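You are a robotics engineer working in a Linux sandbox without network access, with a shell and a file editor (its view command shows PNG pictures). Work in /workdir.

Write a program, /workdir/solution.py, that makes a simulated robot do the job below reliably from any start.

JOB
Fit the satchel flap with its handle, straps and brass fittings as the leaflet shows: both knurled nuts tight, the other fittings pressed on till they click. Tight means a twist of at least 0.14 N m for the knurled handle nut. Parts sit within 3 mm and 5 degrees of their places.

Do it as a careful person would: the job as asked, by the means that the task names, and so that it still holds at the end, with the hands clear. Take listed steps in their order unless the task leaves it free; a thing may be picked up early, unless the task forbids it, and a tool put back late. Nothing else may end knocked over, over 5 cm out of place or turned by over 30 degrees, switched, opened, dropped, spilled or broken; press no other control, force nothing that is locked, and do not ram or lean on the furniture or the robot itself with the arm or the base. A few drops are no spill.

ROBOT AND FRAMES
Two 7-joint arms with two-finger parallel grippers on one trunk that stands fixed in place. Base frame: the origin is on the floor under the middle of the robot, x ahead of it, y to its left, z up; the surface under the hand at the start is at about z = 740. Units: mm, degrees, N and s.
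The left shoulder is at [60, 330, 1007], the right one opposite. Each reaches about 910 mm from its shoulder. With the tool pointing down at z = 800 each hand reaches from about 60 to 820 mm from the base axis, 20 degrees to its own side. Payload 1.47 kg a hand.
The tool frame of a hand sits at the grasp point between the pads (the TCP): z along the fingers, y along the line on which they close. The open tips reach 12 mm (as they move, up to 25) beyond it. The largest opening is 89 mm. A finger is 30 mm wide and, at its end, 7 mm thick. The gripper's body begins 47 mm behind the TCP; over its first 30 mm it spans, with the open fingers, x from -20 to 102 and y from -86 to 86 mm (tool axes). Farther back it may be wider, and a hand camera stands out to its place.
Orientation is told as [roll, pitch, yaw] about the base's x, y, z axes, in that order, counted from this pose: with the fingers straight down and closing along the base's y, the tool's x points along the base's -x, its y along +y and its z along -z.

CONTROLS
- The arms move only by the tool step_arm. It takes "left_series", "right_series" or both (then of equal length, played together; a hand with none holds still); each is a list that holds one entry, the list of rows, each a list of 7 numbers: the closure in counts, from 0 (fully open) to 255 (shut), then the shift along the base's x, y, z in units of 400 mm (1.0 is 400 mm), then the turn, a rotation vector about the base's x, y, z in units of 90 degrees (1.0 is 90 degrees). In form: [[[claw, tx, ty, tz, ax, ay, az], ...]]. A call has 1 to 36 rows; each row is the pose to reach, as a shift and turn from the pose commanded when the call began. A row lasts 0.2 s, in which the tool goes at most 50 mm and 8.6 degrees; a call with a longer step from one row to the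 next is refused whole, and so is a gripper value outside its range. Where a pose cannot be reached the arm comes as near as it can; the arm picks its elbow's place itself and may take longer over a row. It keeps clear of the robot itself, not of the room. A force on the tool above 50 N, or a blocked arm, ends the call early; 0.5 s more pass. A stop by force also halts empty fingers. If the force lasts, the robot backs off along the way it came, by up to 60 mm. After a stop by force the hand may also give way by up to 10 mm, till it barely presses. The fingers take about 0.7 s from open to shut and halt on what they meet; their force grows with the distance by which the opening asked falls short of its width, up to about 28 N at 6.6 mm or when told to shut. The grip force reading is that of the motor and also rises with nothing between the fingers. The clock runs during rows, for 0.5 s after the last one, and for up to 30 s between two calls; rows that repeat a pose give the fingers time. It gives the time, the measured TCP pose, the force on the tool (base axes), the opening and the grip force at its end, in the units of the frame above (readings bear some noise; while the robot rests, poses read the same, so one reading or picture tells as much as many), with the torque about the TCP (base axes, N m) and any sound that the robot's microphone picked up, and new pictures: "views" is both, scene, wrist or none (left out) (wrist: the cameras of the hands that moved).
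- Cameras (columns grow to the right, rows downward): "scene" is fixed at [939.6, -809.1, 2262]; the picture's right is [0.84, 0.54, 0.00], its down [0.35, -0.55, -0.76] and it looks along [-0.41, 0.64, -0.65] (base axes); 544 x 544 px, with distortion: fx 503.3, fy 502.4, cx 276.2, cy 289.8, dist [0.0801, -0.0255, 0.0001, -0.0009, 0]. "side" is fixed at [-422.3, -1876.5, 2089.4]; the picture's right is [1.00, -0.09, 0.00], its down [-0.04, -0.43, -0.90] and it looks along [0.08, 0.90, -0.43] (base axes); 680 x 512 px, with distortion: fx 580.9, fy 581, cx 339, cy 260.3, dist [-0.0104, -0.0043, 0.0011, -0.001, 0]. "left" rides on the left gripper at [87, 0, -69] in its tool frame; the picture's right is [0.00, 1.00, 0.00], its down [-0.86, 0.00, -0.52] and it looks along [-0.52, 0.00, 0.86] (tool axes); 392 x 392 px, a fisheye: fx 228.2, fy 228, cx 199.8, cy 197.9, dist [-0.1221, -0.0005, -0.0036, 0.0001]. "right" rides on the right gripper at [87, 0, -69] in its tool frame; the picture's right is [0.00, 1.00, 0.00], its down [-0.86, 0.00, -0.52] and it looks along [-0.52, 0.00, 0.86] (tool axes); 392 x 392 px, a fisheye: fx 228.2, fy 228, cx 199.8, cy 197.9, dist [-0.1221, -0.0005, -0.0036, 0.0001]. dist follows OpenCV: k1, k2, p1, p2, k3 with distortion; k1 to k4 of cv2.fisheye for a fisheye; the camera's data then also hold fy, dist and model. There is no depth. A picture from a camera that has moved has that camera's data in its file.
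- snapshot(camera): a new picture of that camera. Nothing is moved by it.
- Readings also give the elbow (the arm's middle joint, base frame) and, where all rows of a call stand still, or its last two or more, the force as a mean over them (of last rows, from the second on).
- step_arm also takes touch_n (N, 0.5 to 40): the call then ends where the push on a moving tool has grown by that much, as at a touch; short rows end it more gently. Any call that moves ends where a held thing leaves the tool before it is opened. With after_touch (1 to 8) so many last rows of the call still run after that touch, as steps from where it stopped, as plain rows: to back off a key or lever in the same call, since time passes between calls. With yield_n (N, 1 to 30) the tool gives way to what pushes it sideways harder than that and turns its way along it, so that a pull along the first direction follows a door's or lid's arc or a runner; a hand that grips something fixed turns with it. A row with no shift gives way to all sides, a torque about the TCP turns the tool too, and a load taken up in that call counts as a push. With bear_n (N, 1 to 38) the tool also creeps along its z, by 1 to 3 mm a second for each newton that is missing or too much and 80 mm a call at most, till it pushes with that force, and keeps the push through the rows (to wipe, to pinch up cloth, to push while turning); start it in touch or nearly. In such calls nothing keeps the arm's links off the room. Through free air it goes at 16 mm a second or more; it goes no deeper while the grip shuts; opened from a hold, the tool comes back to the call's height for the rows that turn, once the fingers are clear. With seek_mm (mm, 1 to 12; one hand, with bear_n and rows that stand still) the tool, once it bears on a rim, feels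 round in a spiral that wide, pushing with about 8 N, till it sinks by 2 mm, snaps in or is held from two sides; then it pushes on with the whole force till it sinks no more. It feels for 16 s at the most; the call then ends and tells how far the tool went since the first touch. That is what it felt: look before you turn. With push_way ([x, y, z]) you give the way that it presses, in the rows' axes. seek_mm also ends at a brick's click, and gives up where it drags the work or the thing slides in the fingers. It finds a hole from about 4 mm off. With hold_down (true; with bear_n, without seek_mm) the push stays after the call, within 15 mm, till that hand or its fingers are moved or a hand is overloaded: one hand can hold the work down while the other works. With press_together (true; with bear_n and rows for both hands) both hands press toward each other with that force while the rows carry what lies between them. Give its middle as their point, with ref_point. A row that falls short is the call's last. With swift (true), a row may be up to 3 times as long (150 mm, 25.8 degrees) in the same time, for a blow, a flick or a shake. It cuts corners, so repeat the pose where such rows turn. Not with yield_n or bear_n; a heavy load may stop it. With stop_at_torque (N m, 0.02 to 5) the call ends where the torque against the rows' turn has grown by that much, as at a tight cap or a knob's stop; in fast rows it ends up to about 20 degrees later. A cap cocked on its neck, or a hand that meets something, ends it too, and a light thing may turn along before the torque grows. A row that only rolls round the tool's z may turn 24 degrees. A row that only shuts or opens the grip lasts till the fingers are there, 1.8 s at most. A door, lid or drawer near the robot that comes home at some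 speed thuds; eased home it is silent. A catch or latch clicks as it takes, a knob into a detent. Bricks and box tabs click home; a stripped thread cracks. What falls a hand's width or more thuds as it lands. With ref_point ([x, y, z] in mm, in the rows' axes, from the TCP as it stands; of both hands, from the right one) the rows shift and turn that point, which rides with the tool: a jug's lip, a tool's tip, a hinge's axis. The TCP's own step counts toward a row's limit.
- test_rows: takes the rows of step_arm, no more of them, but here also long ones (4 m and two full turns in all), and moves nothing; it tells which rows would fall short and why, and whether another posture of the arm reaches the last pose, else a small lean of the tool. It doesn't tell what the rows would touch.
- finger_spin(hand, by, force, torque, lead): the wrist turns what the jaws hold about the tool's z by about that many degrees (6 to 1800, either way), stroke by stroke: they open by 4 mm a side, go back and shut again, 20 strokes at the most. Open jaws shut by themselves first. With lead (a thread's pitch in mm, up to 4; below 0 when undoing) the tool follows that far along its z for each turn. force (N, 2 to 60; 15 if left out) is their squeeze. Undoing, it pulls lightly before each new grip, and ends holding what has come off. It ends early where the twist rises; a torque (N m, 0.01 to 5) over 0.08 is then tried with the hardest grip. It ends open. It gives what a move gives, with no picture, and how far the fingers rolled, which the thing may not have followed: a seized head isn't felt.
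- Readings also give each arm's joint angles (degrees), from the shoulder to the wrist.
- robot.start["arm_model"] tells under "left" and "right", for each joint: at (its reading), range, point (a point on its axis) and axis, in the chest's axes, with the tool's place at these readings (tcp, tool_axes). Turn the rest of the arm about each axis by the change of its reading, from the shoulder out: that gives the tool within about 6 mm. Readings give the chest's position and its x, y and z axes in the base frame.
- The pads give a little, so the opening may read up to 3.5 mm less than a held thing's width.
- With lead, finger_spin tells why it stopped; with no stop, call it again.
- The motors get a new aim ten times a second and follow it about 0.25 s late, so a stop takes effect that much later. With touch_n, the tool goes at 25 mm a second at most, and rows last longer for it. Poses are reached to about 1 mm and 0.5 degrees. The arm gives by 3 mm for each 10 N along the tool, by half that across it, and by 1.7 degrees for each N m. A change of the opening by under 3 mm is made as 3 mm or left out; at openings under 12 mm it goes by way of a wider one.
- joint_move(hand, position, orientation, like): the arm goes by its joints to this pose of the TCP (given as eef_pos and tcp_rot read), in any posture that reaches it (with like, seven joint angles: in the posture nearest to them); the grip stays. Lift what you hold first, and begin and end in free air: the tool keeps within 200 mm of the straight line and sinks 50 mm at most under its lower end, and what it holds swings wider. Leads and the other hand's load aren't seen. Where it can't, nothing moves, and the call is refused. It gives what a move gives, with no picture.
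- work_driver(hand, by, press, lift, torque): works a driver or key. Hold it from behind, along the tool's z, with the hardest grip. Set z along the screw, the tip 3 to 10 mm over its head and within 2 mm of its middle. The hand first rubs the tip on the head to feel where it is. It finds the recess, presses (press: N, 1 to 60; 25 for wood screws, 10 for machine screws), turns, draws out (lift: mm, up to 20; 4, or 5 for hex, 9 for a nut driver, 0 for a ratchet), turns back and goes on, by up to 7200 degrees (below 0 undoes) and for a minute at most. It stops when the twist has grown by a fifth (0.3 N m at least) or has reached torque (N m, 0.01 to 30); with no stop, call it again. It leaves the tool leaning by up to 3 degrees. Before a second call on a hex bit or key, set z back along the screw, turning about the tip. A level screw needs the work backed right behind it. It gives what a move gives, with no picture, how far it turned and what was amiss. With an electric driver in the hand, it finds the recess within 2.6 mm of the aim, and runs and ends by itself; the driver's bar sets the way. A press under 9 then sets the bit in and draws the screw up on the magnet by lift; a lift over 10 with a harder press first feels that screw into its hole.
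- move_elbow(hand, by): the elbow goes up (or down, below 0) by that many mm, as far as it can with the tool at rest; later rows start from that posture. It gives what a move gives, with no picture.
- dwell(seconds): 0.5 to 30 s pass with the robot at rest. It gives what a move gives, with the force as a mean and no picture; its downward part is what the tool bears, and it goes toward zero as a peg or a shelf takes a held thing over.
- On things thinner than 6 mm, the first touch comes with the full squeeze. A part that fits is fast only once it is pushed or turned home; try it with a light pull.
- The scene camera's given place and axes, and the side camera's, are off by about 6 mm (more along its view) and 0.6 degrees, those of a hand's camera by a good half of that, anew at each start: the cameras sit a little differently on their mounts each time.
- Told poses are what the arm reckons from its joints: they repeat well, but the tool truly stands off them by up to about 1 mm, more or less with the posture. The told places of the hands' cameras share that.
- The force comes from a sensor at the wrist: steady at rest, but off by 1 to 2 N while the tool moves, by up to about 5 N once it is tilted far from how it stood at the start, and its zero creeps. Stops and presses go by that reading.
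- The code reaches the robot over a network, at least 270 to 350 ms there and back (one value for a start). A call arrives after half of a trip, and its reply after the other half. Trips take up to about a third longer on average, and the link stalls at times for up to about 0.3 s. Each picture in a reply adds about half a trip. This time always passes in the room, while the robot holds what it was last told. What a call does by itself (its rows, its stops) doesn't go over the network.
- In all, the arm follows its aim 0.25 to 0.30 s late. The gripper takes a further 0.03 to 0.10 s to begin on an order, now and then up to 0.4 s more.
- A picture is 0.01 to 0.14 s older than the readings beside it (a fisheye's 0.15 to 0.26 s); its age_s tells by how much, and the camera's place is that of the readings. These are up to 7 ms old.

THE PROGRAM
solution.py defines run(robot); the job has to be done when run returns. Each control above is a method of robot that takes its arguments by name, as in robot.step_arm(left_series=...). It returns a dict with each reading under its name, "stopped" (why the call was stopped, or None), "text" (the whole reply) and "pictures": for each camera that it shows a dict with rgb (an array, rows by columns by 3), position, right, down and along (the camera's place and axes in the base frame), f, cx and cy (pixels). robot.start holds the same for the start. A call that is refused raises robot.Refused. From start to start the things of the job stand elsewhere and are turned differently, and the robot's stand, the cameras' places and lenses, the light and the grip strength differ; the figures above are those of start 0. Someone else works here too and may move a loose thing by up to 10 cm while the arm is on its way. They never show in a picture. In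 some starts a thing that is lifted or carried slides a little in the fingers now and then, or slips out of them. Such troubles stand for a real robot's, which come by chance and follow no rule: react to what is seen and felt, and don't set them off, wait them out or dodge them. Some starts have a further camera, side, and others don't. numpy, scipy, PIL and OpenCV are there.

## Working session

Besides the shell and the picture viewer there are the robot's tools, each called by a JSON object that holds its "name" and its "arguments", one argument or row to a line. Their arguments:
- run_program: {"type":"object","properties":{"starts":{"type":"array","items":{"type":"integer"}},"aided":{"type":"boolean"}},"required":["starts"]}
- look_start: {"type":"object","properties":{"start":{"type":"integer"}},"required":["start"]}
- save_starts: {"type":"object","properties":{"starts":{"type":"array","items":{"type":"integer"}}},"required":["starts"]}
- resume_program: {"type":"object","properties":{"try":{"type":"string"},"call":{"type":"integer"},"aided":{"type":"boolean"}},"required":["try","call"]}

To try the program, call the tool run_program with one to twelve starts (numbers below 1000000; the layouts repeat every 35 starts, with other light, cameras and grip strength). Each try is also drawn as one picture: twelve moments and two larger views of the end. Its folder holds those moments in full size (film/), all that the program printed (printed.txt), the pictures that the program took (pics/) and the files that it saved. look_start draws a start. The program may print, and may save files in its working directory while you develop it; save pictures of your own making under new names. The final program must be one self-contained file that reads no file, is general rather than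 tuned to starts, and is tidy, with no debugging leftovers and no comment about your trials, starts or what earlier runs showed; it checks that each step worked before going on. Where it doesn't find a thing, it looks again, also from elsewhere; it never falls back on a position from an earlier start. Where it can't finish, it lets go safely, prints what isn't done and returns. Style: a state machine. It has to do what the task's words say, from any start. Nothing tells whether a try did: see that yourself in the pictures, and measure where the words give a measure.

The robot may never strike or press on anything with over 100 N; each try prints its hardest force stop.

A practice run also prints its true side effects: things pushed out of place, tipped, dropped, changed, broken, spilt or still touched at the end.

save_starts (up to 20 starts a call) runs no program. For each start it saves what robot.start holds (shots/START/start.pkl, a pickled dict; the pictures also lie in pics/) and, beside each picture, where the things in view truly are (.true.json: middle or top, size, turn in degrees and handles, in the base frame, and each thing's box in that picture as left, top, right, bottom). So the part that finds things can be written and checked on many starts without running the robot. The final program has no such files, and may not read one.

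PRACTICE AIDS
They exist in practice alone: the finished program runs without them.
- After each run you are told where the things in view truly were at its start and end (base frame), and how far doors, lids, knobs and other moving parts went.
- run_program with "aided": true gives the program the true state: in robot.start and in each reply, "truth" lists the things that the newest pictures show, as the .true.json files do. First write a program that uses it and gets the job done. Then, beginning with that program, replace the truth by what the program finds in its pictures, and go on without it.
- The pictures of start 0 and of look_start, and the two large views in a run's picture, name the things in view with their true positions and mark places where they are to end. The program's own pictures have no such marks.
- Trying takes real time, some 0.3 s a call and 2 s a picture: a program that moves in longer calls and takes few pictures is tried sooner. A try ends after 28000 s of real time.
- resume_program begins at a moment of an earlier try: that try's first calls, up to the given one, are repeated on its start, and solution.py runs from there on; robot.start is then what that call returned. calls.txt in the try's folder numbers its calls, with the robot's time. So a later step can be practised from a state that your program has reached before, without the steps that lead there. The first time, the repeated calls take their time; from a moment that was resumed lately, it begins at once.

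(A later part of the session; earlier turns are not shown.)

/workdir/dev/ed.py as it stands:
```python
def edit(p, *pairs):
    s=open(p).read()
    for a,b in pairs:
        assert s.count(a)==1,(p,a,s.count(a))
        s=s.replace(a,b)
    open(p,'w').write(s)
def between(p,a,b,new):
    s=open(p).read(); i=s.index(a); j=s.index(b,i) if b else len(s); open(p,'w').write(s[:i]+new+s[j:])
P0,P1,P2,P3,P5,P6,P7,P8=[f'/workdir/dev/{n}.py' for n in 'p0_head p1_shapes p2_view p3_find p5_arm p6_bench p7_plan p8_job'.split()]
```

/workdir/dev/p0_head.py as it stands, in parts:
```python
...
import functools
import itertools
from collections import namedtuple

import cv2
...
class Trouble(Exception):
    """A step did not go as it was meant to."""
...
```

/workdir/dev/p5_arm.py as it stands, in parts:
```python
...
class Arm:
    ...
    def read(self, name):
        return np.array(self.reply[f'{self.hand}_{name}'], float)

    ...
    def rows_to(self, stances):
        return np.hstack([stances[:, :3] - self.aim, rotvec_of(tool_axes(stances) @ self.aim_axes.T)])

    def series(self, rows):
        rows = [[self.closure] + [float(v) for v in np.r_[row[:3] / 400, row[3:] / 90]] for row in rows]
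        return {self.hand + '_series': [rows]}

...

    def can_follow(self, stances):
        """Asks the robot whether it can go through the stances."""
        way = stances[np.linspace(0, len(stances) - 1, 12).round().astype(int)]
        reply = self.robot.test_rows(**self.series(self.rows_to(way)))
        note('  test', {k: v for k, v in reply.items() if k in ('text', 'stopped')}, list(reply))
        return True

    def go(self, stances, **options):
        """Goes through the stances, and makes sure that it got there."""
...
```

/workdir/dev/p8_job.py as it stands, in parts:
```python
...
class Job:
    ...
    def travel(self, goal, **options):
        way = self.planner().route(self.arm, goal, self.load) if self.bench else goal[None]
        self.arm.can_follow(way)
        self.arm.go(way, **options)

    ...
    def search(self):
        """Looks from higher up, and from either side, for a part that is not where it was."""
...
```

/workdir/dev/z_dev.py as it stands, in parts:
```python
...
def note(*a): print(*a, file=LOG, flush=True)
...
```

```bash
cd /workdir; cat dev/z_dev.py dev/mk.sh dev/lg.sh dev/ed.py dev/dv.py dev/x_lib.py; cat /tmp/t4.py /tmp/t5.py /tmp/t7.py; ls runs; df -h /workdir | tail -1
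```

```text
import pickle, time, os, glob, zlib, io, traceback
np.set_printoptions(suppress=True, linewidth=200)
LOG = open('log.txt', 'w'); KEEP = []; JOB = [None]; T0 = time.time(); CHARTS = {}
SHAPES = {(s.name, s.tip): s for s in LARGEST_FIRST + TIPPED + (FLAP, RACK, LEAFLET)}
def note(*a): print(*a, file=LOG, flush=True)
_view = Arm.view
def view(self):
    v = _view(self); j = JOB[0]
    k = dict(pic=self.reply['pictures'][self.hand], tcp=self.read('eef_pos'), axes=self.axes, opening=self.opening, mount=self.mount.copy(), balance=self.balance,
             state=j.now, hand=self.hand, truth=self.reply.get('truth'), hold=None if j.hold is None else j.hold.copy(), flap=j.bench and j.bench.flap.copy(),
             thing=j.thing and (j.thing.shape.name, j.thing.pose.copy(), j.thing.shape.tip), place=len(PLACES) - len(j.todo), leaflets=j.bench and j.bench.leaflets, call=j.robot.n)
    pickle.dump(k, open('views.pkl', 'ab')); KEEP.append(0); v.index = len(KEEP) - 1
    T = [t for t in k['truth'] or [] if j.thing and t['name'] == j.thing.shape.name]
    c = T and (j.held_pose() if j.hold is not None else j.thing.pose)
    t = T and min(T, key=lambda t: apart(t['centre'], c))
    if T and apart(t['centre'], c) < 150:
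        note(f'  view {v.index} true', (np.array(t['centre'][:2]) - c[:2]).round(1), 'z', t['foot_top_z'][0], round(c[2], 1), 'yaw', t['yaw'], round(wrap(c[3]), 1), 'tilt', t['tilt'])
    else: note(f'  view {v.index}')
    return v
Arm.view = view
class Counted:
    def __init__(s, robot): s.r = robot; s.n = 0; s.t = 0
    def __getattr__(s, name):
        f = getattr(s.r, name)
        if name in ('start', 'Refused'): return f
        def g(*a, **k):
            o = f(*a, **k); s.n += 1; s.t = o.get('time', s.t)
            extra = [l for l in o['text'].splitlines() if l.startswith(('heard', 'stopped', 'hardest', 'seek', 'felt')) and 'changed by as much' not in l and 'torque grew' not in l]
            if extra: note('   !', s.n, extra)
            if 'left_joint angles' in o: print(s.n, JOB[0].now, *o['left_joint angles'], *o['right_joint angles'], file=open('joints.txt', 'a'))
            return o
        return g
def fk(q, M):
    R = np.eye(3); t = np.zeros(3); P = []; A = []
    for k in range(7):
        p = np.array(M['point'][k]); a = np.array(M['axis'][k]); P.append(R @ p + t); A.append(R @ a)
        r = turn(a * (q[k] - M['at'][k])); t = R @ (p - r @ p) + t; R = R @ r
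    c = np.array([0, 0, 1007.]); return R @ M['tcp'] + t + c, R @ np.array(M['tool_axes']).T, np.array(P) + c, np.array(A)
_send = Arm.send; MODEL = pickle.load(open('/workdir/shots/18/start.pkl', 'rb'))['arm_model']['left']
def send(self, rows, **o):
    j = JOB[0]
    if self.hand == 'left' and j.bench and np.abs(rows[-1]).max() > 20:
        q = self.read('joint angles'); f = j.bench.flap; worst = (999,)
        for row in rows:
            for it in range(2):
                p, R, P, A = fk(q, MODEL); J = np.vstack([np.cross(A, p - P).T / 1000, A.T])
                e = np.r_[(self.aim + row[:3] - p) / 1000, np.radians(rotvec_of(turn(row[3:]) @ self.aim_axes @ R.T))]
                q = q + np.degrees(J.T @ np.linalg.solve(J @ J.T + 1e-6 * np.eye(6), e))
            c = P[3] + A[3] * 105; d = np.array([c[0] - (f[0] - 550), f[1] + 270 - c[1]])
            worst = min(worst, (round((np.linalg.norm(np.maximum(d, 0)) if d.max() > 0 else d.max()) - 35), q[:3].round().tolist(), p.round().tolist()))
        if worst[0] < 25: note('   GAP', j.robot.n + 1, *worst)
    return _send(self, rows, **o)
Arm.send = send
class Pk(pickle.Pickler):
    def persistent_id(s, o):
        if isinstance(o, Shape): return ('shape', (o.name, o.tip))
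        if isinstance(o, Arm): return ('arm', o.hand)
        if isinstance(o, State): return ('state', o.name)
        if isinstance(o, (Place, Move, Grasp)): return (type(o).__name__, tuple(o))
        if isinstance(o, (Thing, Bench)): return (type(o).__name__, id(o), dict(o.__dict__))
        if isinstance(o, np.ndarray) and o.size > 50000:
            key = zlib.adler32(np.ascontiguousarray(o))
            if key not in CHARTS:
                CHARTS[key] = f'chart{len(CHARTS)}.npz'; np.savez_compressed(CHARTS[key], a=o)
            return ('chart', CHARTS[key])
def snapshot(j, name):
    d = {k: v for k, v in j.__dict__.items() if k not in ('robot', 'views')}
    arms = [{k: v for k, v in a.__dict__.items() if k not in ('robot', 'reply')} for a in (j.left, j.right)]
    b = io.BytesIO(); Pk(b).dump((name, d, arms)); pickle.dump((j.robot.n, b.getvalue()), open('snaps.pkl', 'ab'))
def restore(j, run, call):
    seen = {}
    class Un(pickle.Unpickler):
        def persistent_load(s, p):
            if p[0] == 'shape': return SHAPES[p[1] if isinstance(p[1], tuple) else (p[1], 0)]
            if p[0] == 'arm': return getattr(j, p[1])
            if p[0] == 'state': return State[p[1]]
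            if p[0] == 'chart': return np.load(f'/workdir/runs/{run}/{p[1]}')['a']
            if p[0] in ('Place', 'Move', 'Grasp'): return globals()[p[0]](*p[1])
            o = seen.setdefault(p[1], object.__new__(globals()[p[0]])); o.__dict__.update(p[2]); return o
    f = open(f'/workdir/runs/{run}/snaps.pkl', 'rb'); got = None
    while True:
        try: n, b = pickle.load(f)
        except EOFError: break
        if n == call: got = b
    name, d, arms = Un(io.BytesIO(got)).load(); j.__dict__.update(d)
    for a, v in zip((j.left, j.right), arms): a.__dict__.update(v)
    j.robot.n = call
    return name
def wrap_state(name):
    f = getattr(Job, name)
    def g(self):
        self.now = name; note(f'{name.upper()} call {self.robot.n} t {self.robot.t:.0f} real {time.time()-T0:.0f}', self.thing.shape.name if self.thing else '')
        snapshot(self, name)
        try: r = f(self)
        except Exception as e:
            note('   TROUBLE', repr(e) if isinstance(e, Trouble) else traceback.format_exc()); raise
        if name == 'list_parts': note('  parts', ' '.join(f'{t.shape.name.split()[-1]}({t.pose[0]:.0f},{t.pose[1]:.0f},{t.pose[2]:.0f}):{t.score:.2f}' for t in self.bench.loose), self.bench.flap.round(1), self.left.mount.round(2))
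        if name == 'approach' and self.move and self.thing: note('  move', round(self.move.cost), self.move.arm.hand, *np.round(self.move.grasp), f'ferry{self.move.ferry.pitch} tip{self.thing.shape.tip}' if self.move.ferry else '', self.move.goal.round(), self.thing.pose.round(1), 'J', self.arm.read('joint angles')[:3].round())
        return r
    setattr(Job, name, g)
for s_ in State:
    if s_ is not State.END: wrap_state(s_.name.lower())
def run(robot):
    global white_balance
    resumed = robot.start['time'] > 0.5
    if resumed:
        white_balance = lambda rgb: None
        robot.start['pictures'] = {'left': {'rgb': 0}, 'right': {'rgb': 0}}
    j = JOB[0] = Job(Counted(robot)); j.now = ''
    if resumed:
        robot.start['pictures'] = {}
        first = restore(j, *RESUME)
        if 'experiment' in globals(): return experiment(j)
        j.prepare = lambda: State[first.upper()]
    elif 'experiment' in globals():
        j.prepare(); j.survey(); j.calibrate(); j.list_parts(); snapshot(j, 'choose'); return experiment(j)
    import resource
    j.run()
    note('END', j.robot.n, j.robot.t, round(time.time() - T0), 'todo', len(j.todo), 'cpu', round(time.process_time()), 'MB', resource.getrusage(0).ru_maxrss // 1024)
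#!/bin/bash
# mk.sh [run call [experiment file]]
cd /workdir; cat dev/p[0-9]_*.py dev/z_dev.py > solution.py
[ -n "$1" ] && echo "RESUME = ('$1', $2)" >> solution.py
[ -n "$3" ] && cat $3 >> solution.py
python3 -m py_compile solution.py && rm -rf __pycache__
#!/bin/bash
# lg.sh run-dir-suffix [full]
d=$(ls -d /workdir/runs/$1* | tail -1); echo "== $d"; cat $d/printed.txt | uniq -c | head -30
if [ -n "$2" ]; then grep -v -E '^(CHOOSE|PICK|VERIFY|SEAT|SNAP|SCREW|stroke|  view [0-9]*$|  flap|  seen $)' $d/log.txt | sed 's/ real [0-9]*//; s/  */ /g; s/; the commanded pose is now the measured one//' | cut -c1-170
else grep -E 'TROUBLE|GAP|^END|Error|^tight|ferry|mount|^seek|press False|!.*(stopped|thud|crack)' $d/log.txt | grep -v 'sank and bears' | sed 's/ real [0-9]*//; s/  */ /g; s/; the commanded pose is now the measured one//' | cut -c1-170; fi
def edit(p, *pairs):
    s=open(p).read()
    for a,b in pairs:
        assert s.count(a)==1,(p,a,s.count(a))
        s=s.replace(a,b)
    open(p,'w').write(s)
def between(p,a,b,new):
    s=open(p).read(); i=s.index(a); j=s.index(b,i) if b else len(s); open(p,'w').write(s[:i]+new+s[j:])
P0,P1,P2,P3,P5,P6,P7,P8=[f'/workdir/dev/{n}.py' for n in 'p0_head p1_shapes p2_view p3_find p5_arm p6_bench p7_plan p8_job'.split()]
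import sys; sys.path.insert(0,"/workdir/dev")
import glob,json,pickle,time
import numpy as np
from PIL import Image
np.set_printoptions(suppress=True,linewidth=170,precision=2)
exec(''.join(open(f).read() for f in sorted(glob.glob('/workdir/dev/p[0-9]_*.py'))))
class FakeArm:
    def __init__(s,k,balance,mount):
        s.k=k; s.axes=k['axes']; s.opening=k['opening']; s.balance=balance; s.mount=np.array(mount,float)
        x=s.axes[:,0]; s.stance=np.r_[k['tcp'],bearing(x),np.degrees(np.arcsin(x[2])),0]
    def read(s,n): return s.k['tcp']
def mk(k,balance,mount=np.zeros(6)): return View(k['pic'],FakeArm(k,balance,mount))
def survey(run):
    K=pickle.load(open(f'/workdir/runs/{run}/survey.pkl','rb')); b=white_balance(K[0]['pic']['rgb'])
    return [mk(k,b) for k in K[2:]]
def draw(v,items,zoom=4,box=None,gain=1.3,mask=True):
    im=np.clip(v.rgb*gain,0,255)
    if mask: im[v.clear==0]+=np.array([0,30,60])
    im=cv2.resize(np.clip(im,0,255).astype(np.uint8),None,fx=zoom,fy=zoom,interpolation=cv2.INTER_CUBIC)
    al=[]
    for sh,pose in items:
        P=sh.edges(local(pose,v.eye))[0] if sh.rims else sh.probes[:,:2].reshape(-1,3)
        uv=(v.project(carry(pose,P))+.5)*zoom-.5; al.append(uv)
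        for u in uv: cv2.circle(im,(int(round(u[0]*8)),int(round(u[1]*8))),6,(0,255,255),-1,cv2.LINE_AA,3)
    if isinstance(box,str):
        al=np.vstack(al); a=np.clip(al.min(0)-8*zoom,0,None).astype(int); b=(al.max(0)+8*zoom).astype(int); im=im[a[1]:b[1],a[0]:b[0]]
    elif box is not None: im=im[box[1]*zoom:box[3]*zoom,box[0]*zoom:box[2]*zoom]
    return im
def sheet(ims,width=1900,out='/tmp/a.png'):
    rows=[[]];w=0
    for i in ims:
        if i.size==0: continue
        if i.shape[1]>width: i=i[:,:width]
        if w+i.shape[1]>width: rows.append([]);w=0
        rows[-1].append(i);w+=i.shape[1]+3
    o=[]
    for r in rows:
        H=max(i.shape[0] for i in r); a=np.hstack([np.pad(i,((0,H-i.shape[0]+3),(0,3),(0,0))) for i in r]); o.append(a)
    W=max(a.shape[1] for a in o)
    Image.fromarray(np.vstack([np.pad(a,((0,0),(0,W-a.shape[1]),(0,0))) for a in o])).save(out)
def load(run):
    d=sorted(glob.glob(f'/workdir/runs/{run}*'))[-1]; K=[]
    with open(d+'/views.pkl','rb') as f:
        while True:
            try: K.append(pickle.load(f))
            except EOFError: break
    return K
def vk(k,mount=None): return mk(k,k['balance'],k['mount'] if mount is None else mount)
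SH={s.name:s for s in LARGEST_FIRST}

def tip_over(j, thing, grasps, leaving_of, shape=None):
    j.thing = thing; true_shape = thing.shape; j.use(j.left)
    for _ in range(2):
        thing.shape = shape or true_shape
        p = j.planner(); cost, grasp = min(c for g in grasps for c in p.takings(j.left, g)); leaving = leaving_of(grasp)
        goal = p.free_spot(j.left, grasp, leaving, j.left, j.target)
        note('TIP', thing.shape.name, cost, grasp, goal)
        j.move = Move(0, j.left, grasp, goal, leaving); j.left.ask_opening(open_for(thing.shape))
        v = j.look(drawn_back(p.taking(grasp), 60)); thing.shape = true_shape; before = thing.pose.copy()
        j.bench.recognise(v, thing); thing.shape = shape or true_shape
        if apart(before, thing.pose) < 9: break
    j.pick(); j.set_down(); thing.shape = true_shape
    note('  joints', j.left.read('joint angles'))
def portraits(j, thing, n=3):
    j.now = 'portrait'; j.use(j.left); j.left.ask_opening(30)
    v = j.look(j.overhead(thing.pose, 930))
    T = [t for t in j.left.reply.get('truth') or [] if t['name'] == thing.shape.name]
    if T: thing.pose[:2] = min(T, key=lambda t: apart(t['centre'], thing.pose))['centre'][:2]
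    way = j.left.outward(thing.pose)
    for swing in (-100, -20, 70)[:n]: j.look(np.r_[thing.pose[:2], 826, way + swing, 0, 0])
def nearest(j, shape, skip=()):
    return min([t for t in j.bench.loose if t.shape is shape and t not in skip], key=lambda t: apart(t.pose, (520, 150)))
def by_ends(shape):
    s = copy.copy(shape); s.grip = np.array([0, 0, 1.5, 90.]); s.width = 46; return s
exec(open('/workdir/dev/dv.py').read())
def bench_of(run):
    K=load(run); n=[i for i,k in enumerate(K) if k['state'] in ('approach','draw_flap')][0]; m=K[n]
    V=[vk(k,m['mount']) for k in K[:n] if k['state']=='survey'][-8:]
    b=Bench(m['flap']); b.find_leaflets(V); V=[b.shade(v) for v in V]; b.find_parts(V,PLACES)
    return b
class R: pass
class SimArm(Arm):
    stance=None; opening=30.
    def __init__(s,hand):
        s.hand=hand; s.side=-1 if hand=='left' else 1; s.shoulder=np.array([60,-330*s.side,1007.])
def cached(run):
    import os
    f=f'/tmp/bench_{run}.pkl'
    if not os.path.exists(f):
        b=bench_of(run); b.loose=[(t.shape.name,t.pose,t.score) for t in b.loose]; pickle.dump(b.__dict__,open(f,'wb'))
    b=object.__new__(Bench); b.__dict__.update(pickle.load(open(f,'rb'))); b.loose=[Thing(SH[n],p,s) for n,p,s in b.loose]
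    return b
L,Rt=SimArm('left'),SimArm('right')
def chart_im(b):
    h=np.maximum(b.heights(0),b.slopes); im=np.dstack([np.clip(h*6,0,255)]*3); im[...,2]+=60*b.mat*(h<=0); im[...,0]+=60*(b.inside<0)*(h<=0)
    return np.ascontiguousarray(np.clip(im,0,255).astype(np.uint8))
exec(open('/tmp/t4.py').read())
ims=[]
for run in ['029_start2','029_start9']:
    b=cached(run); lines=[]
    for place in PLACES:
        th=min([t for t in b.loose if t.shape is place.shape],key=lambda t:apart(t.pose,L.shoulder)); target=b.pose_of(place)
        for _ in range(3):
            t0=time.process_time(); p=Planner(b,th); m=p.move((L,Rt),target); t1=time.process_time()
            a=m.arm; a.stance=a.unwound(p.taking(m.grasp)); a.opening=th.shape.width
            ld=(carry(th.pose,underside(th.shape))-a.stance[:3])@tool_axes(a.stance)
            w=p.route(a,holding(th.shape,m.goal,m.grasp),ld); mid=w[:,:3]+tool_axes(w)@ld.mean(0); lines.append(mid)
            print(place.shape.name[-6:],a.hand,round(m.cost),np.round(m.grasp[:2]),'ferry' if m.ferry else '',m.goal.round()[:2] if m.ferry else '',f'{t1-t0:.1f} {time.process_time()-t1:.1f}',' '.join(f'{z:.0f}' for z in mid[1:,2]-740))
            if not m.ferry: break
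            th.pose=m.goal
        if place is PLACES[0]: im=chart_im(b)
        b.loose.remove(th); b.fitted.append(place)
    im=cv2.resize(np.maximum(im,chart_im(b)),None,fx=2,fy=2,interpolation=cv2.INTER_NEAREST)
    for l in lines: cv2.polylines(im,[((l[:,1::-1]-b.low[::-1])/b.CELL*2).astype(np.int32)],False,(255,200,0),1)
    ims.append(im[::-1,::-1][100:-100,100:1050])
sheet(ims,1910)
exec(open('/workdir/dev/dv.py').read())
K=load(sys.argv[1]); ims=[]
for i in eval(sys.argv[2]):
    k=K[i]; v=vk(k); sh=SH[k['thing'][0]]; t=min([t for t in k['truth'] if t['name']==sh.name],key=lambda t:apart(t['centre'],k['thing'][1]))
    c=np.r_[t['centre'][:2],740.]; res=[]
    for s in postures(sh):
        r=[judge([v],s,p) for p in spot([v],s,c-40-s.radius,c+40+s.radius,740.,2)]
        r=[x for x in r if apart(x[1],c)<20]
        if r: res.append((*max(r,key=lambda x:x[0]),s))
    print(i,sh.name[-6:],t['tilt'],t['yaw'],[(s.tip,round(sc,2),(p[:2]-c[:2]).round(1).tolist(),round(p[3])) for sc,p,s in res])
    uv=v.project(c+(0,0,6)).astype(int); R=24 if sh.radius<15 else 42 if sh.radius<30 else 120; z=max(2,130//R)
    box=(max(uv[0]-R,0),max(uv[1]-R,0),uv[0]+R,uv[1]+R)
    best=max(res,key=lambda x:x[0]) if res else None
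    ims.append(np.vstack([draw(v,[],zoom=z,box=box,mask=False),draw(v,[(best[2],best[1])] if best else [],zoom=z,box=box,mask=False)]))
sheet(ims,1990)
002_start0
003_start0
004_start5
005_start5
006_start5
007_start5
008_start5
009_start5
010_start5
011_start5
012_start5
013_start5
014_start5
015_start5
016_start0
016_start11
016_start7
016_start9
017_start1
017_start10
017_start11
017_start18
017_start7
017_start9
018_start18
019_start18
020_start18
021_start5
022_start5
023_start5
024_start5
025_start5
026_start5
027_start4
027_start5
028_start0
028_start1
028_start5
028_start9
029_start11
029_start18
029_start2
029_start5
029_start7
029_start9
030_start4
031_start4
032_start4
/dev/vda        252G  2.5G   79G   4% /
```

```bash
cd /workdir; grep -h 'test' runs/03[12]_start4/log.txt | sort | uniq -c | sort -rn | cut -c1-900 | head -8; tail -5 runs/032_start4/calls.txt | cut -c1-200
```

```text
     24   test {'stopped': None, 'text': 'every row is in reach'} ['stopped', 'text', 'every row is in reach', 'truth', 'pictures']
      1   test {'stopped': None, 'text': 'left hand would fall short: row 7, 8, 9, 10, 11, 12 (row 7: joint 7 at its end (1 is at the shoulder); short by 3.0 mm and 4.0 degrees; another posture of the arm reaches the last pose)'} ['stopped', 'text', 'left hand would fall short', 'truth', 'pictures']
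      1   test {'stopped': None, 'text': 'left hand would fall short: row 5, 6, 7, 8, 9, 10, 11, 12 (row 5: the arm is stretched; short by 20.0 mm and 3.0 degrees; no clear posture reaches the last pose from here)'} ['stopped', 'text', 'left hand would fall short', 'truth', 'pictures']
91 240.0 s step_arm
92 240.6 s test_rows
93 245.0 s step_arm
94 245.6 s test_rows
95 250.1 s step_arm
```

```bash
cd /workdir; grep -n -B12 -A8 'would fall short' runs/03[12]_start4/log.txt | cut -c1-220 | sed 's/^runs.//' | head -70
```

```text
032_start4/log.txt:1:  test {'stopped': None, 'text': 'left hand would fall short: row 5, 6, 7, 8, 9, 10, 11, 12 (row 5: the arm is stretched; short by 20.0 mm and 3.0 degrees; no clear posture reaches the last pose
032_start4/log.txt:2:  test {'stopped': None, 'text': 'left hand would fall short: row 7, 8, 9, 10, 11, 12 (row 7: joint 7 at its end (1 is at the shoulder); short by 3.0 mm and 4.0 degrees; another posture of the a
032_start4/log.txt-3-TIP knurled handle nut 4.000004425984213 Grasp(side=np.float64(315.0), pitch=0, shift=8, roll=0.0) [459.77862959 -94.08573241 740.         280.        ]
032_start4/log.txt-4-  test {'stopped': None, 'text': 'every row is in reach'} ['stopped', 'text', 'every row is in reach', 'truth', 'pictures']
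032_start4/log.txt-5-  view 0 true [0.1 1.3] z 740.0 740.0 yaw -35.0 0.0 tilt 0
032_start4/log.txt-6-  seen 
032_start4/log.txt-7-PICK call 19 t 62 real 38 knurled handle nut
032_start4/log.txt-8-  grip 18.8 [ 0.5  0.5 -0.5  0.2 -0.1 -0. ]
032_start4/log.txt-9-SET_DOWN call 21 t 67 real 41 knurled handle nut
032_start4/log.txt-10-  test {'stopped': None, 'text': 'every row is in reach'} ['stopped', 'text', 'every row is in reach', 'truth', 'pictures']
```

```bash
cd /workdir; python3 - <<'E'
exec(open('/workdir/dev/ed.py').read())
between(P5,'    def can_follow','    def go(','''    def can_follow(self, stances):
        """Asks the robot whether the way through the stances would get to its end."""
        way = stances[np.linspace(0, len(stances) - 1, 12).round().astype(int)]
        verdict = self.robot.test_rows(**self.series(self.rows_to(way)))['text']
        note('  TEST', verdict) if 'short' in verdict else 0
        return not re.search(rf'fall short: row [\\d, ]*{len(way)} ', verdict)

''')
edit(P0,('import itertools\n','import itertools\nimport re\n'))
edit(P8,("""        self.arm.can_follow(way)
""","""        if not self.arm.can_follow(way):
            self.arm.stuck = True
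            raise Trouble(f'the {self.arm.hand} arm cannot get there from its posture')
"""))
E
sed -i 's/TROUBLE|GAP|/TROUBLE|GAP|TEST|/' dev/lg.sh; dev/mk.sh; cp -r dev dev_bak3
```

```text
(no output)
```

{"name": "run_program", "arguments": {
  "starts": [2,5,7,9,11,18],
  "aided": true
}}

```text
start 2: the program ran to its end; ended at 1334 s after 566 calls; force stops 0; side effects: none; picture: runs/033_start2/film.png
truly, at the start (base frame, mm): satchel flap middle [572.0, 201.0, 753.0], turned -82.0 degrees; handle bar middle [553.0, 439.0, 756.0], turned 1.0 degrees; pointed strap middle [552.0, 499.0, 756.0], turned -89.0 degrees; pointed strap middle [551.0, 559.0, 756.0], turned -89.0 degrees; ring tab middle [570.0, -24.0, 758.0], turned -29.0 degrees; ring tab middle [540.0, -77.0, 758.0], turned -29.0 degrees; rolled handle middle [407.0, 181.0, 765.0], turned -83.0 degrees; knurled handle nut middle [621.0, -207.0, 748.0], turned 165.0 degrees; strap keeper middle [693.0, -40.0, 744.0], turned 132.0 degrees; knurled handle nut middle [659.0, -148.0, 748.0], turned 69.0 degrees; strap keeper middle [581.0, -155.0, 744.0], turned -93.0 degrees; rivet cap middle [343.0, 112.0, 745.0], turned 119.0 degrees; rivet cap middle [493.0, -214.0, 745.0], turned 56.0 degrees; rivet cap middle [344.0, -109.0, 745.0], turned 89.0 degrees; rivet cap middle [422.0, 370.0, 745.0], turned -83.0 degrees; oval turn lock middle [457.0, -129.0, 749.0], turned 174.0 degrees
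truly, at the end (base frame, mm): satchel flap middle [554.0, 221.0, 753.0], turned -85.0 degrees; handle bar middle [624.0, 227.0, 747.0], turned -85.0 degrees; pointed strap middle [502.0, 130.0, 747.0], turned -83.0 degrees; pointed strap middle [488.0, 301.0, 747.0], turned -86.0 degrees; ring tab middle [633.0, 113.0, 753.0], turned -85.0 degrees; ring tab middle [615.0, 340.0, 753.0], turned 95.0 degrees; rolled handle middle [623.0, 227.0, 778.0], turned -86.0 degrees; knurled handle nut middle [617.0, 313.0, 765.0], turned -100.0 degrees; strap keeper middle [693.0, -40.0, 744.0], turned 132.0 degrees; knurled handle nut middle [631.0, 141.0, 765.0], turned 151.0 degrees; strap keeper middle [581.0, -155.0, 744.0], turned -93.0 degrees; rivet cap middle [633.0, 109.0, 758.0], turned -20.0 degrees; rivet cap middle [799.0, -194.0, 745.0], turned -74.0 degrees; rivet cap middle [493.0, -214.0, 745.0], turned 56.0 degrees; rivet cap middle [575.0, 134.0, 756.0], turned 146.0 degrees; rivet cap middle [614.0, 344.0, 758.0], turned -70.0 degrees
approach: the left arm cannot get there from its posture
seat: the rivet cap does not go on its posts
snap: the rivet cap did not click
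snap: the rivet cap did not click
snap: the rivet cap did not click
snap: the rivet cap did not click
snap: the rivet cap did not click
verify: the rivet cap does not sit at its place
snap: the rivet cap did not click
verify: the rivet cap does not sit at its place
pick: the fingers did not close on the rivet cap
snap: the rivet cap did not click
verify: the rivet cap does not sit at its place
snap: the rivet cap did not click
verify: the rivet cap does not sit at its place
approach: the rivet cap is out of reach
approach: the rivet cap is out of reach
approach: the rivet cap is out of reach
not done: rivet cap
not done: rivet cap
not done: rivet cap
not done: rivet cap
not done: strap keeper
not done: strap keeper
not done: name card frame
not done: oval turn lock

start 5: the program ran to its end; ended at 1633 s after 663 calls; force stops 0; side effects: none; picture: runs/033_start5/film.png
truly, at the start (base frame, mm): satchel flap middle [546.0, 278.0, 753.0], turned -88.0 degrees; handle bar middle [511.0, 534.0, 756.0], turned -11.0 degrees; pointed strap middle [524.0, 592.0, 756.0], turned -101.0 degrees; pointed strap middle [535.0, 651.0, 756.0], turned -101.0 degrees; ring tab middle [611.0, 69.0, 758.0], turned 12.0 degrees; ring tab middle [624.0, 10.0, 758.0], turned 12.0 degrees; rolled handle middle [377.0, 321.0, 765.0], turned 92.0 degrees; knurled handle nut middle [456.0, 14.0, 748.0], turned -108.0 degrees; strap keeper middle [456.0, -135.0, 744.0], turned -7.0 degrees; knurled handle nut middle [431.0, -40.0, 748.0], turned 134.0 degrees; strap keeper middle [515.0, -183.0, 744.0], turned 139.0 degrees; rivet cap middle [324.0, 307.0, 745.0], turned -30.0 degrees; rivet cap middle [390.0, 104.0, 745.0], turned 8.0 degrees; rivet cap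 middle [391.0, 164.0, 745.0], turned 38.0 degrees; rivet cap middle [511.0, 54.0, 745.0], turned 131.0 degrees; rivet cap middle [486.0, -39.0, 745.0], turned 60.0 degrees
truly, at the end (base frame, mm): satchel flap middle [532.0, 286.0, 753.0], turned -96.0 degrees; handle bar middle [602.0, 279.0, 747.0], turned -96.0 degrees; pointed strap middle [464.0, 206.0, 747.0], turned -95.0 degrees; pointed strap middle [482.0, 376.0, 747.0], turned -96.0 degrees; ring tab middle [590.0, 165.0, 753.0], turned -96.0 degrees; ring tab middle [613.0, 392.0, 753.0], turned 84.0 degrees; rolled handle middle [601.0, 280.0, 778.0], turned 84.0 degrees; knurled handle nut middle [593.0, 193.0, 765.0], turned -14.0 degrees; strap keeper middle [456.0, -135.0, 744.0], turned -7.0 degrees; knurled handle nut middle [610.0, 364.0, 765.0], turned -109.0 degrees; strap keeper middle [515.0, -183.0, 744.0], turned 139.0 degrees; rivet cap middle [324.0, 307.0, 745.0], turned -30.0 degrees; rivet cap middle [613.0, 396.0, 758.0], turned 47.0 degrees; rivet cap middle [590.0, 161.0, 758.0], turned -117.0 degrees; rivet cap middle [529.0, 201.0, 754.0], turned 138.0 degrees; rivet cap middle [486.0, -39.0, 745.0], turned 60.0 degrees
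seat: the part slipped out of the fingers
align: the left arm cannot get there from its posture
align: the part slipped out of the fingers
align: the left arm cannot get there from its posture
align: the handle bar has slid in the fingers
align: the handle bar has slid in the fingers
align: the handle bar has slid in the fingers
approach: the left arm cannot get there from its posture
align: the handle bar has slid in the fingers
align: the handle bar has slid in the fingers
align: the part slipped out of the fingers
pick: the fingers did not close on the pointed strap
align: the part slipped out of the fingers
pick: the fingers did not close on the rivet cap
pick: the fingers did not close on the rivet cap
snap: the rivet cap did not click
verify: the rivet cap does not sit at its place
snap: the rivet cap did not click
verify: the rivet cap does not sit at its place
snap: the rivet cap did not click
verify: the rivet cap does not sit at its place
approach: the rivet cap is out of reach
approach: the rivet cap is out of reach
approach: the rivet cap is out of reach
not done: rivet cap
not done: rivet cap
not done: rivet cap
not done: strap keeper
not done: strap keeper
not done: name card frame
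not done: oval turn lock

start 7: the program ran to its end; ended at 2299 s after 920 calls; force stops 0; side effects: none; picture: runs/033_start7/film.png
truly, at the start (base frame, mm): satchel flap middle [590.0, 276.0, 753.0], turned 90.0 degrees; handle bar middle [547.0, 470.0, 756.0], turned 0.0 degrees; pointed strap middle [548.0, 530.0, 756.0], turned -90.0 degrees; pointed strap middle [547.0, 590.0, 756.0], turned -90.0 degrees; ring tab middle [828.0, 106.0, 758.0], turned 2.0 degrees; ring tab middle [831.0, 46.0, 758.0], turned 2.0 degrees; rolled handle middle [447.0, 262.0, 765.0], turned -88.0 degrees; knurled handle nut middle [725.0, 140.0, 748.0], turned 22.0 degrees; strap keeper middle [651.0, 41.0, 744.0], turned 170.0 degrees; knurled handle nut middle [681.0, -128.0, 748.0], turned 143.0 degrees; strap keeper middle [857.0, -36.0, 744.0], turned 44.0 degrees; rivet cap middle [435.0, 85.0, 745.0], turned -37.0 degrees; rivet cap middle [620.0, -240.0, 745.0], turned 69.0 degrees; rivet cap middle [397.0, 221.0, 745.0], turned 178.0 degrees; rivet cap middle [423.0, -122.0, 745.0], turned -12.0 degrees; oval turn lock middle [455.0, -52.0, 749.0], turned -96.0 degrees
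truly, at the end (base frame, mm): satchel flap middle [592.0, 280.0, 753.0], turned 91.0 degrees; handle bar middle [522.0, 279.0, 747.0], turned -89.0 degrees; pointed strap middle [651.0, 366.0, 747.0], turned 90.0 degrees; pointed strap middle [653.0, 197.0, 747.0], turned 92.0 degrees; ring tab middle [522.0, 393.0, 753.0], turned 91.0 degrees; ring tab middle [524.0, 164.0, 753.0], turned -89.0 degrees; rolled handle middle [522.0, 278.0, 778.0], turned -90.0 degrees; knurled handle nut middle [521.0, 365.0, 765.0], turned 113.0 degrees; strap keeper middle [554.0, 82.0, 746.0], turned -179.0 degrees; knurled handle nut middle [524.0, 193.0, 765.0], turned -152.0 degrees; strap keeper middle [663.0, 366.0, 750.0], turned -89.0 degrees; rivet cap middle [623.0, 365.0, 754.0], turned 35.0 degrees; rivet cap middle [589.0, 195.0, 754.0], turned -22.0 degrees; rivet cap middle [524.0, 161.0, 758.0], turned -156.0 degrees; rivet cap middle [626.0, 195.0, 754.0], turned 99.0 degrees; rivet cap middle [521.0, 397.0, 758.0], turned -92.0 degrees
pick: the fingers did not close on the ring tab
seat: the knurled handle nut does not go on its posts
set_down: the left arm fell short of its aim
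set_down: the left arm fell short of its aim
set_down: the left arm fell short of its aim
set_down: the left arm fell short of its aim
align: the left arm cannot get there from its posture
set_down: the left arm cannot get there from its posture
align: the left arm cannot get there from its posture
align: the left arm cannot get there from its posture
approach: the left arm cannot get there from its posture
seat: the rivet cap does not go on its posts
seat: the rivet cap does not go on its posts
align: the part slipped out of the fingers
approach: the strap keeper does not stay where it is seen
approach: the strap keeper does not stay where it is seen
approach: the strap keeper does not stay where it is seen
choose: no strap keeper is to be seen
choose: no strap keeper is to be seen
choose: no strap keeper is to be seen
choose: no strap keeper is to be seen
choose: no strap keeper is to be seen
choose: no strap keeper is to be seen
choose: no strap keeper is to be seen
choose: no strap keeper is to be seen
choose: no strap keeper is to be seen
choose: no strap keeper is to be seen
choose: no strap keeper is to be seen
choose: no strap keeper is to be seen
not done: strap keeper
not done: name card frame
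not done: oval turn lock

start 9: the program ran to its end; ended at 1038 s after 340 calls; force stops 0; side effects: pressed on rack with the arm or base; picture: runs/033_start9/film.png
truly, at the start (base frame, mm): satchel flap middle [414.0, 229.0, 753.0], turned -84.0 degrees; handle bar middle [480.0, 449.0, 756.0], turned 0.0 degrees; pointed strap middle [481.0, 509.0, 756.0], turned -90.0 degrees; pointed strap middle [481.0, 569.0, 756.0], turned -90.0 degrees; ring tab middle [399.0, -28.0, 758.0], turned 21.0 degrees; ring tab middle [421.0, -84.0, 758.0], turned 21.0 degrees; rolled handle middle [228.0, 272.0, 765.0], turned 74.0 degrees; knurled handle nut middle [263.0, 49.0, 748.0], turned 23.0 degrees; strap keeper middle [299.0, -109.0, 744.0], turned 169.0 degrees; knurled handle nut middle [436.0, 38.0, 748.0], turned 5.0 degrees; strap keeper middle [267.0, 101.0, 744.0], turned -90.0 degrees; rivet cap middle [481.0, -242.0, 745.0], turned -29.0 degrees; rivet cap middle [357.0, -143.0, 745.0], turned 56.0 degrees; rivet cap middle [230.0, -134.0, 745.0], turned -147.0 degrees; rivet cap middle [215.0, 42.0, 745.0], turned -91.0 degrees; rivet cap middle [400.0, -233.0, 745.0], turned 137.0 degrees
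truly, at the end (base frame, mm): satchel flap middle [414.0, 229.0, 753.0], turned -84.0 degrees; handle bar middle [483.0, 236.0, 747.0], turned -84.0 degrees; pointed strap middle [481.0, 509.0, 756.0], turned -90.0 degrees; pointed strap middle [481.0, 569.0, 756.0], turned -90.0 degrees; ring tab middle [496.0, 124.0, 753.0], turned -84.0 degrees; ring tab middle [471.0, 350.0, 753.0], turned 96.0 degrees; rolled handle middle [228.0, 272.0, 765.0], turned 74.0 degrees; knurled handle nut middle [263.0, 49.0, 748.0], turned 23.0 degrees; strap keeper middle [299.0, -109.0, 744.0], turned 169.0 degrees; knurled handle nut middle [436.0, 38.0, 748.0], turned 5.0 degrees; strap keeper middle [267.0, 101.0, 744.0], turned -90.0 degrees; rivet cap middle [535.0, -52.0, 745.0], turned 88.0 degrees; oval turn lock middle [470.0, -146.0, 749.0], turned 2.0 degrees; name card frame middle [310.0, -227.0, 744.0], turned 92.0 degrees; strap rest middle [480.0, 509.0, 747.0], turned -90.0 degrees; thumb nut middle [300.0, -615.0, 747.0], turned -90.0 degrees
align: the part slipped out of the fingers
approach: the ring tab is not where it was
approach: the ring tab is not where it was
approach: the ring tab is not where it was
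survey: the left arm fell short of its aim
approach: the ring tab is not where it was
approach: the ring tab is not where it was
approach: the ring tab is not where it was
pick: the fingers met something above the rolled handle
pick: the fingers met something above the rolled handle
pick: the fingers met something above the rolled handle
pick: the fingers met something above the rolled handle
survey: the left arm fell short of its aim
pick: the fingers met something above the rolled handle
approach: stopped in row 13 (left hand): the arm was blocked (forearm on something outside); the commanded pose is now the measured one
approach: stopped in row 20 (left hand): the arm was blocked (forearm on something outside); the commanded pose is now the measured one
pick: the fingers met something above the rolled handle
pick: the fingers met something above the rolled handle
pick: the fingers met something above the rolled handle
pick: the fingers met something above the rolled handle
not done: rolled handle
not done: knurled handle nut
not done: knurled handle nut
not done: pointed strap
not done: pointed strap
not done: rivet cap
not done: rivet cap
not done: rivet cap
not done: rivet cap
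not done: rivet cap
not done: rivet cap
not done: strap keeper
not done: strap keeper
not done: name card frame
not done: oval turn lock

start 11: the program ran to its end; ended at 1310 s after 544 calls; force stops 0; side effects: none; picture: runs/033_start11/film.png
truly, at the start (base frame, mm): satchel flap middle [713.0, 347.0, 753.0], turned -91.0 degrees; handle bar middle [718.0, 584.0, 756.0], turned 15.0 degrees; pointed strap middle [703.0, 643.0, 756.0], turned -75.0 degrees; pointed strap middle [687.0, 701.0, 756.0], turned -75.0 degrees; ring tab middle [694.0, 118.0, 758.0], turned -35.0 degrees; ring tab middle [659.0, 69.0, 758.0], turned -35.0 degrees; rolled handle middle [550.0, 423.0, 765.0], turned -87.0 degrees; knurled handle nut middle [433.0, 388.0, 748.0], turned 128.0 degrees; strap keeper middle [831.0, 160.0, 744.0], turned -60.0 degrees; knurled handle nut middle [726.0, -93.0, 748.0], turned -67.0 degrees; strap keeper middle [633.0, -44.0, 744.0], turned 64.0 degrees; rivet cap middle [481.0, -20.0, 745.0], turned 65.0 degrees; rivet cap middle [504.0, 378.0, 745.0], turned -106.0 degrees; rivet cap middle [479.0, 316.0, 745.0], turned 123.0 degrees; rivet cap middle [473.0, 272.0, 745.0], turned 123.0 degrees; oval turn lock middle [568.0, -90.0, 749.0], turned -96.0 degrees
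truly, at the end (base frame, mm): satchel flap middle [665.0, 342.0, 753.0], turned -93.0 degrees; handle bar middle [735.0, 339.0, 747.0], turned 87.0 degrees; pointed strap middle [602.0, 260.0, 747.0], turned -93.0 degrees; pointed strap middle [611.0, 430.0, 747.0], turned -92.0 degrees; ring tab middle [742.0, 453.0, 753.0], turned 87.0 degrees; ring tab middle [729.0, 225.0, 753.0], turned -93.0 degrees; rolled handle middle [735.0, 339.0, 778.0], turned -93.0 degrees; knurled handle nut middle [730.0, 253.0, 765.0], turned 6.0 degrees; strap keeper middle [598.0, 431.0, 750.0], turned 88.0 degrees; knurled handle nut middle [740.0, 424.0, 765.0], turned 27.0 degrees; strap keeper middle [589.0, 261.0, 750.0], turned 87.0 degrees; rivet cap middle [628.0, 259.0, 754.0], turned 109.0 degrees; rivet cap middle [741.0, 456.0, 758.0], turned -43.0 degrees; rivet cap middle [729.0, 221.0, 758.0], turned 117.0 degrees; rivet cap middle [638.0, 429.0, 754.0], turned -47.0 degrees; rivet cap middle [675.0, 427.0, 754.0], turned -83.0 degrees
pick: the fingers did not close on the rivet cap
seat: the strap keeper does not go on its posts
approach: the left arm cannot get there from its posture
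approach: the left arm cannot get there from its posture
align: the left arm cannot get there from its posture

start 18: the program ran to its end; ended at 1252 s after 524 calls; force stops 0; side effects: none; picture: runs/033_start18/film.png
truly, at the start (base frame, mm): satchel flap middle [662.0, 231.0, 753.0], turned -90.0 degrees; handle bar middle [615.0, 444.0, 756.0], turned -12.0 degrees; pointed strap middle [629.0, 503.0, 756.0], turned -102.0 degrees; pointed strap middle [641.0, 561.0, 756.0], turned -102.0 degrees; ring tab middle [720.0, 27.0, 758.0], turned -29.0 degrees; ring tab middle [691.0, -25.0, 758.0], turned -29.0 degrees; rolled handle middle [470.0, 8.0, 765.0], turned -98.0 degrees; knurled handle nut middle [519.0, -177.0, 748.0], turned -178.0 degrees; strap keeper middle [523.0, 108.0, 744.0], turned 106.0 degrees; knurled handle nut middle [399.0, -52.0, 748.0], turned 148.0 degrees; strap keeper middle [884.0, -67.0, 744.0], turned 26.0 degrees; rivet cap middle [623.0, -182.0, 745.0], turned 146.0 degrees; rivet cap middle [558.0, -135.0, 745.0], turned 135.0 degrees; rivet cap middle [763.0, -122.0, 745.0], turned 2.0 degrees; rivet cap middle [505.0, -123.0, 745.0], turned -62.0 degrees; rivet cap middle [425.0, -170.0, 745.0], turned 138.0 degrees
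truly, at the end (base frame, mm): satchel flap middle [655.0, 235.0, 753.0], turned -89.0 degrees; handle bar middle [724.0, 237.0, 747.0], turned -89.0 degrees; pointed strap middle [598.0, 149.0, 747.0], turned -89.0 degrees; pointed strap middle [595.0, 318.0, 747.0], turned -89.0 degrees; ring tab middle [723.0, 351.0, 753.0], turned 91.0 degrees; ring tab middle [726.0, 122.0, 753.0], turned -89.0 degrees; rolled handle middle [725.0, 237.0, 778.0], turned -89.0 degrees; knurled handle nut middle [723.0, 323.0, 765.0], turned -61.0 degrees; strap keeper middle [584.0, 149.0, 750.0], turned 91.0 degrees; knurled handle nut middle [726.0, 151.0, 765.0], turned -109.0 degrees; strap keeper middle [581.0, 319.0, 750.0], turned -89.0 degrees; rivet cap middle [624.0, 149.0, 754.0], turned -180.0 degrees; rivet cap middle [661.0, 150.0, 754.0], turned 166.0 degrees; rivet cap middle [621.0, 319.0, 754.0], turned 67.0 degrees; rivet cap middle [722.0, 354.0, 758.0], turned 72.0 degrees; rivet cap middle [727.0, 119.0, 758.0], turned 112.0 degrees
align: the part slipped out of the fingers
approach: the left arm cannot get there from its posture
```

```bash
cd /workdir; dev/lg.sh 033_start2 | tail -n +22 | head -50; dev/lg.sh 033_start2 f | grep -n 'rivet cap' | head -3
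```

```text
 TROUBLE Trouble('the left arm cannot get there from its posture')
 move 12 right 15.0 0.0 0.0 0.0 ferry0 tip0 [ 537. -169. 740. 0.] [ 658.5 -146.8 740. 0. ] J [-2. 4. 17.]
 mount [ 2.07 1.19 -6.25 -0.1 0.42 -0.08] [568.5 203.3 740. 279.2] 111
 move 12 right 15.0 0.0 0.0 0.0 ferry0 tip0 [ 537. -169. 740. 0.] [ 657.3 -147.2 740. 0. ] J [ 7. 39. 13.]
seek [-1. 2.8 3.7 -0.1 0. 0.2] [-4.5 0.4 8.4]
tight True [ 0.03 0.03 -0.13] 18
 move 12 right 15.0 0.0 0.0 0.0 ferry0 tip0 [ 537. -169. 740. 0.] [ 619.4 -206. 740. 0. ] J [ 1. 29. 13.]
seek [0.8 1.8 3.6 0.3 0.2 0.5] [-3.9 3.4 7. ]
tight True [-0.01 -0.01 -0.14] 15
seek [ 0. 2.9 0.4 0. -0.2 0. ] [-0.1 -0.5 0.7]
 TROUBLE Trouble('the rivet cap does not go on its posts')
press False -1.3
 TROUBLE Trouble('the rivet cap did not click')
press False -2.9
 TROUBLE Trouble('the rivet cap did not click')
press False -3.0
 TROUBLE Trouble('the rivet cap did not click')
press False -1.5
 TROUBLE Trouble('the rivet cap did not click')
 GAP 392 24 [9.0, -13.0, -2.0] [454.0, 311.0, 916.0]
seek [ 3.8 -1.3 1.1 -0.2 0.5 0.1] [ 1. -0.7 0.8]
press False -0.6
 TROUBLE Trouble('the rivet cap did not click')
 TROUBLE Trouble('the rivet cap does not sit at its place')
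 move 24 left 315.0 0.0 4.0 0.0 ferry0 tip0 [677. 27. 740. 340.] [ 585.5 126.2 747. -321.8] J [16. 27. 6.]
seek [ 7.1 2.3 -1.3 -0.2 0.5 -0. ] [-1.2 0.2 9. ]
press False -0.8
 TROUBLE Trouble('the rivet cap did not click')
 TROUBLE Trouble('the rivet cap does not sit at its place')
 mount [-2.32 -0.1 -3.48 -0.19 0.31 -0.29] [559.9 217.9 739.9 276.6] 612
 move 35 left 120.0 0.0 4.0 0.0 ferry0 tip0 [649. 27. 740. 280.] [ 594.1 133.1 747. -112.1] J [24. 28. -5.]
 TROUBLE Trouble('the fingers did not close on the rivet cap')
seek [-0.1 -0.1 -0.3 0.2 0.2 0.1] [0.3 0.5 1.5]
press False -1.2
 TROUBLE Trouble('the rivet cap did not click')
 TROUBLE Trouble('the rivet cap does not sit at its place')
 move 26 left 135.0 0.0 10.0 0.0 ferry0 tip0 [467. 27. 740. 200.] [ 574.1 131.8 747. -128.2] J [17. 26. 3.]
seek [ 1.2 -0.3 -0.5 -1.2 0.3 0.1] [ 0.7 -0.9 8.1]
press False -0.5
 TROUBLE Trouble('the rivet cap did not click')
 TROUBLE Trouble('the rivet cap does not sit at its place')
 TROUBLE Trouble('the rivet cap is out of reach')
 TROUBLE Trouble('the rivet cap is out of reach')
 TROUBLE Trouble('the rivet cap is out of reach')
END 566 1333.7 1794 todo 8 cpu 195 MB 438
3:      1 seat: the rivet cap does not go on its posts
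4:      5 snap: the rivet cap did not click
5:      1 verify: the rivet cap does not sit at its place
```

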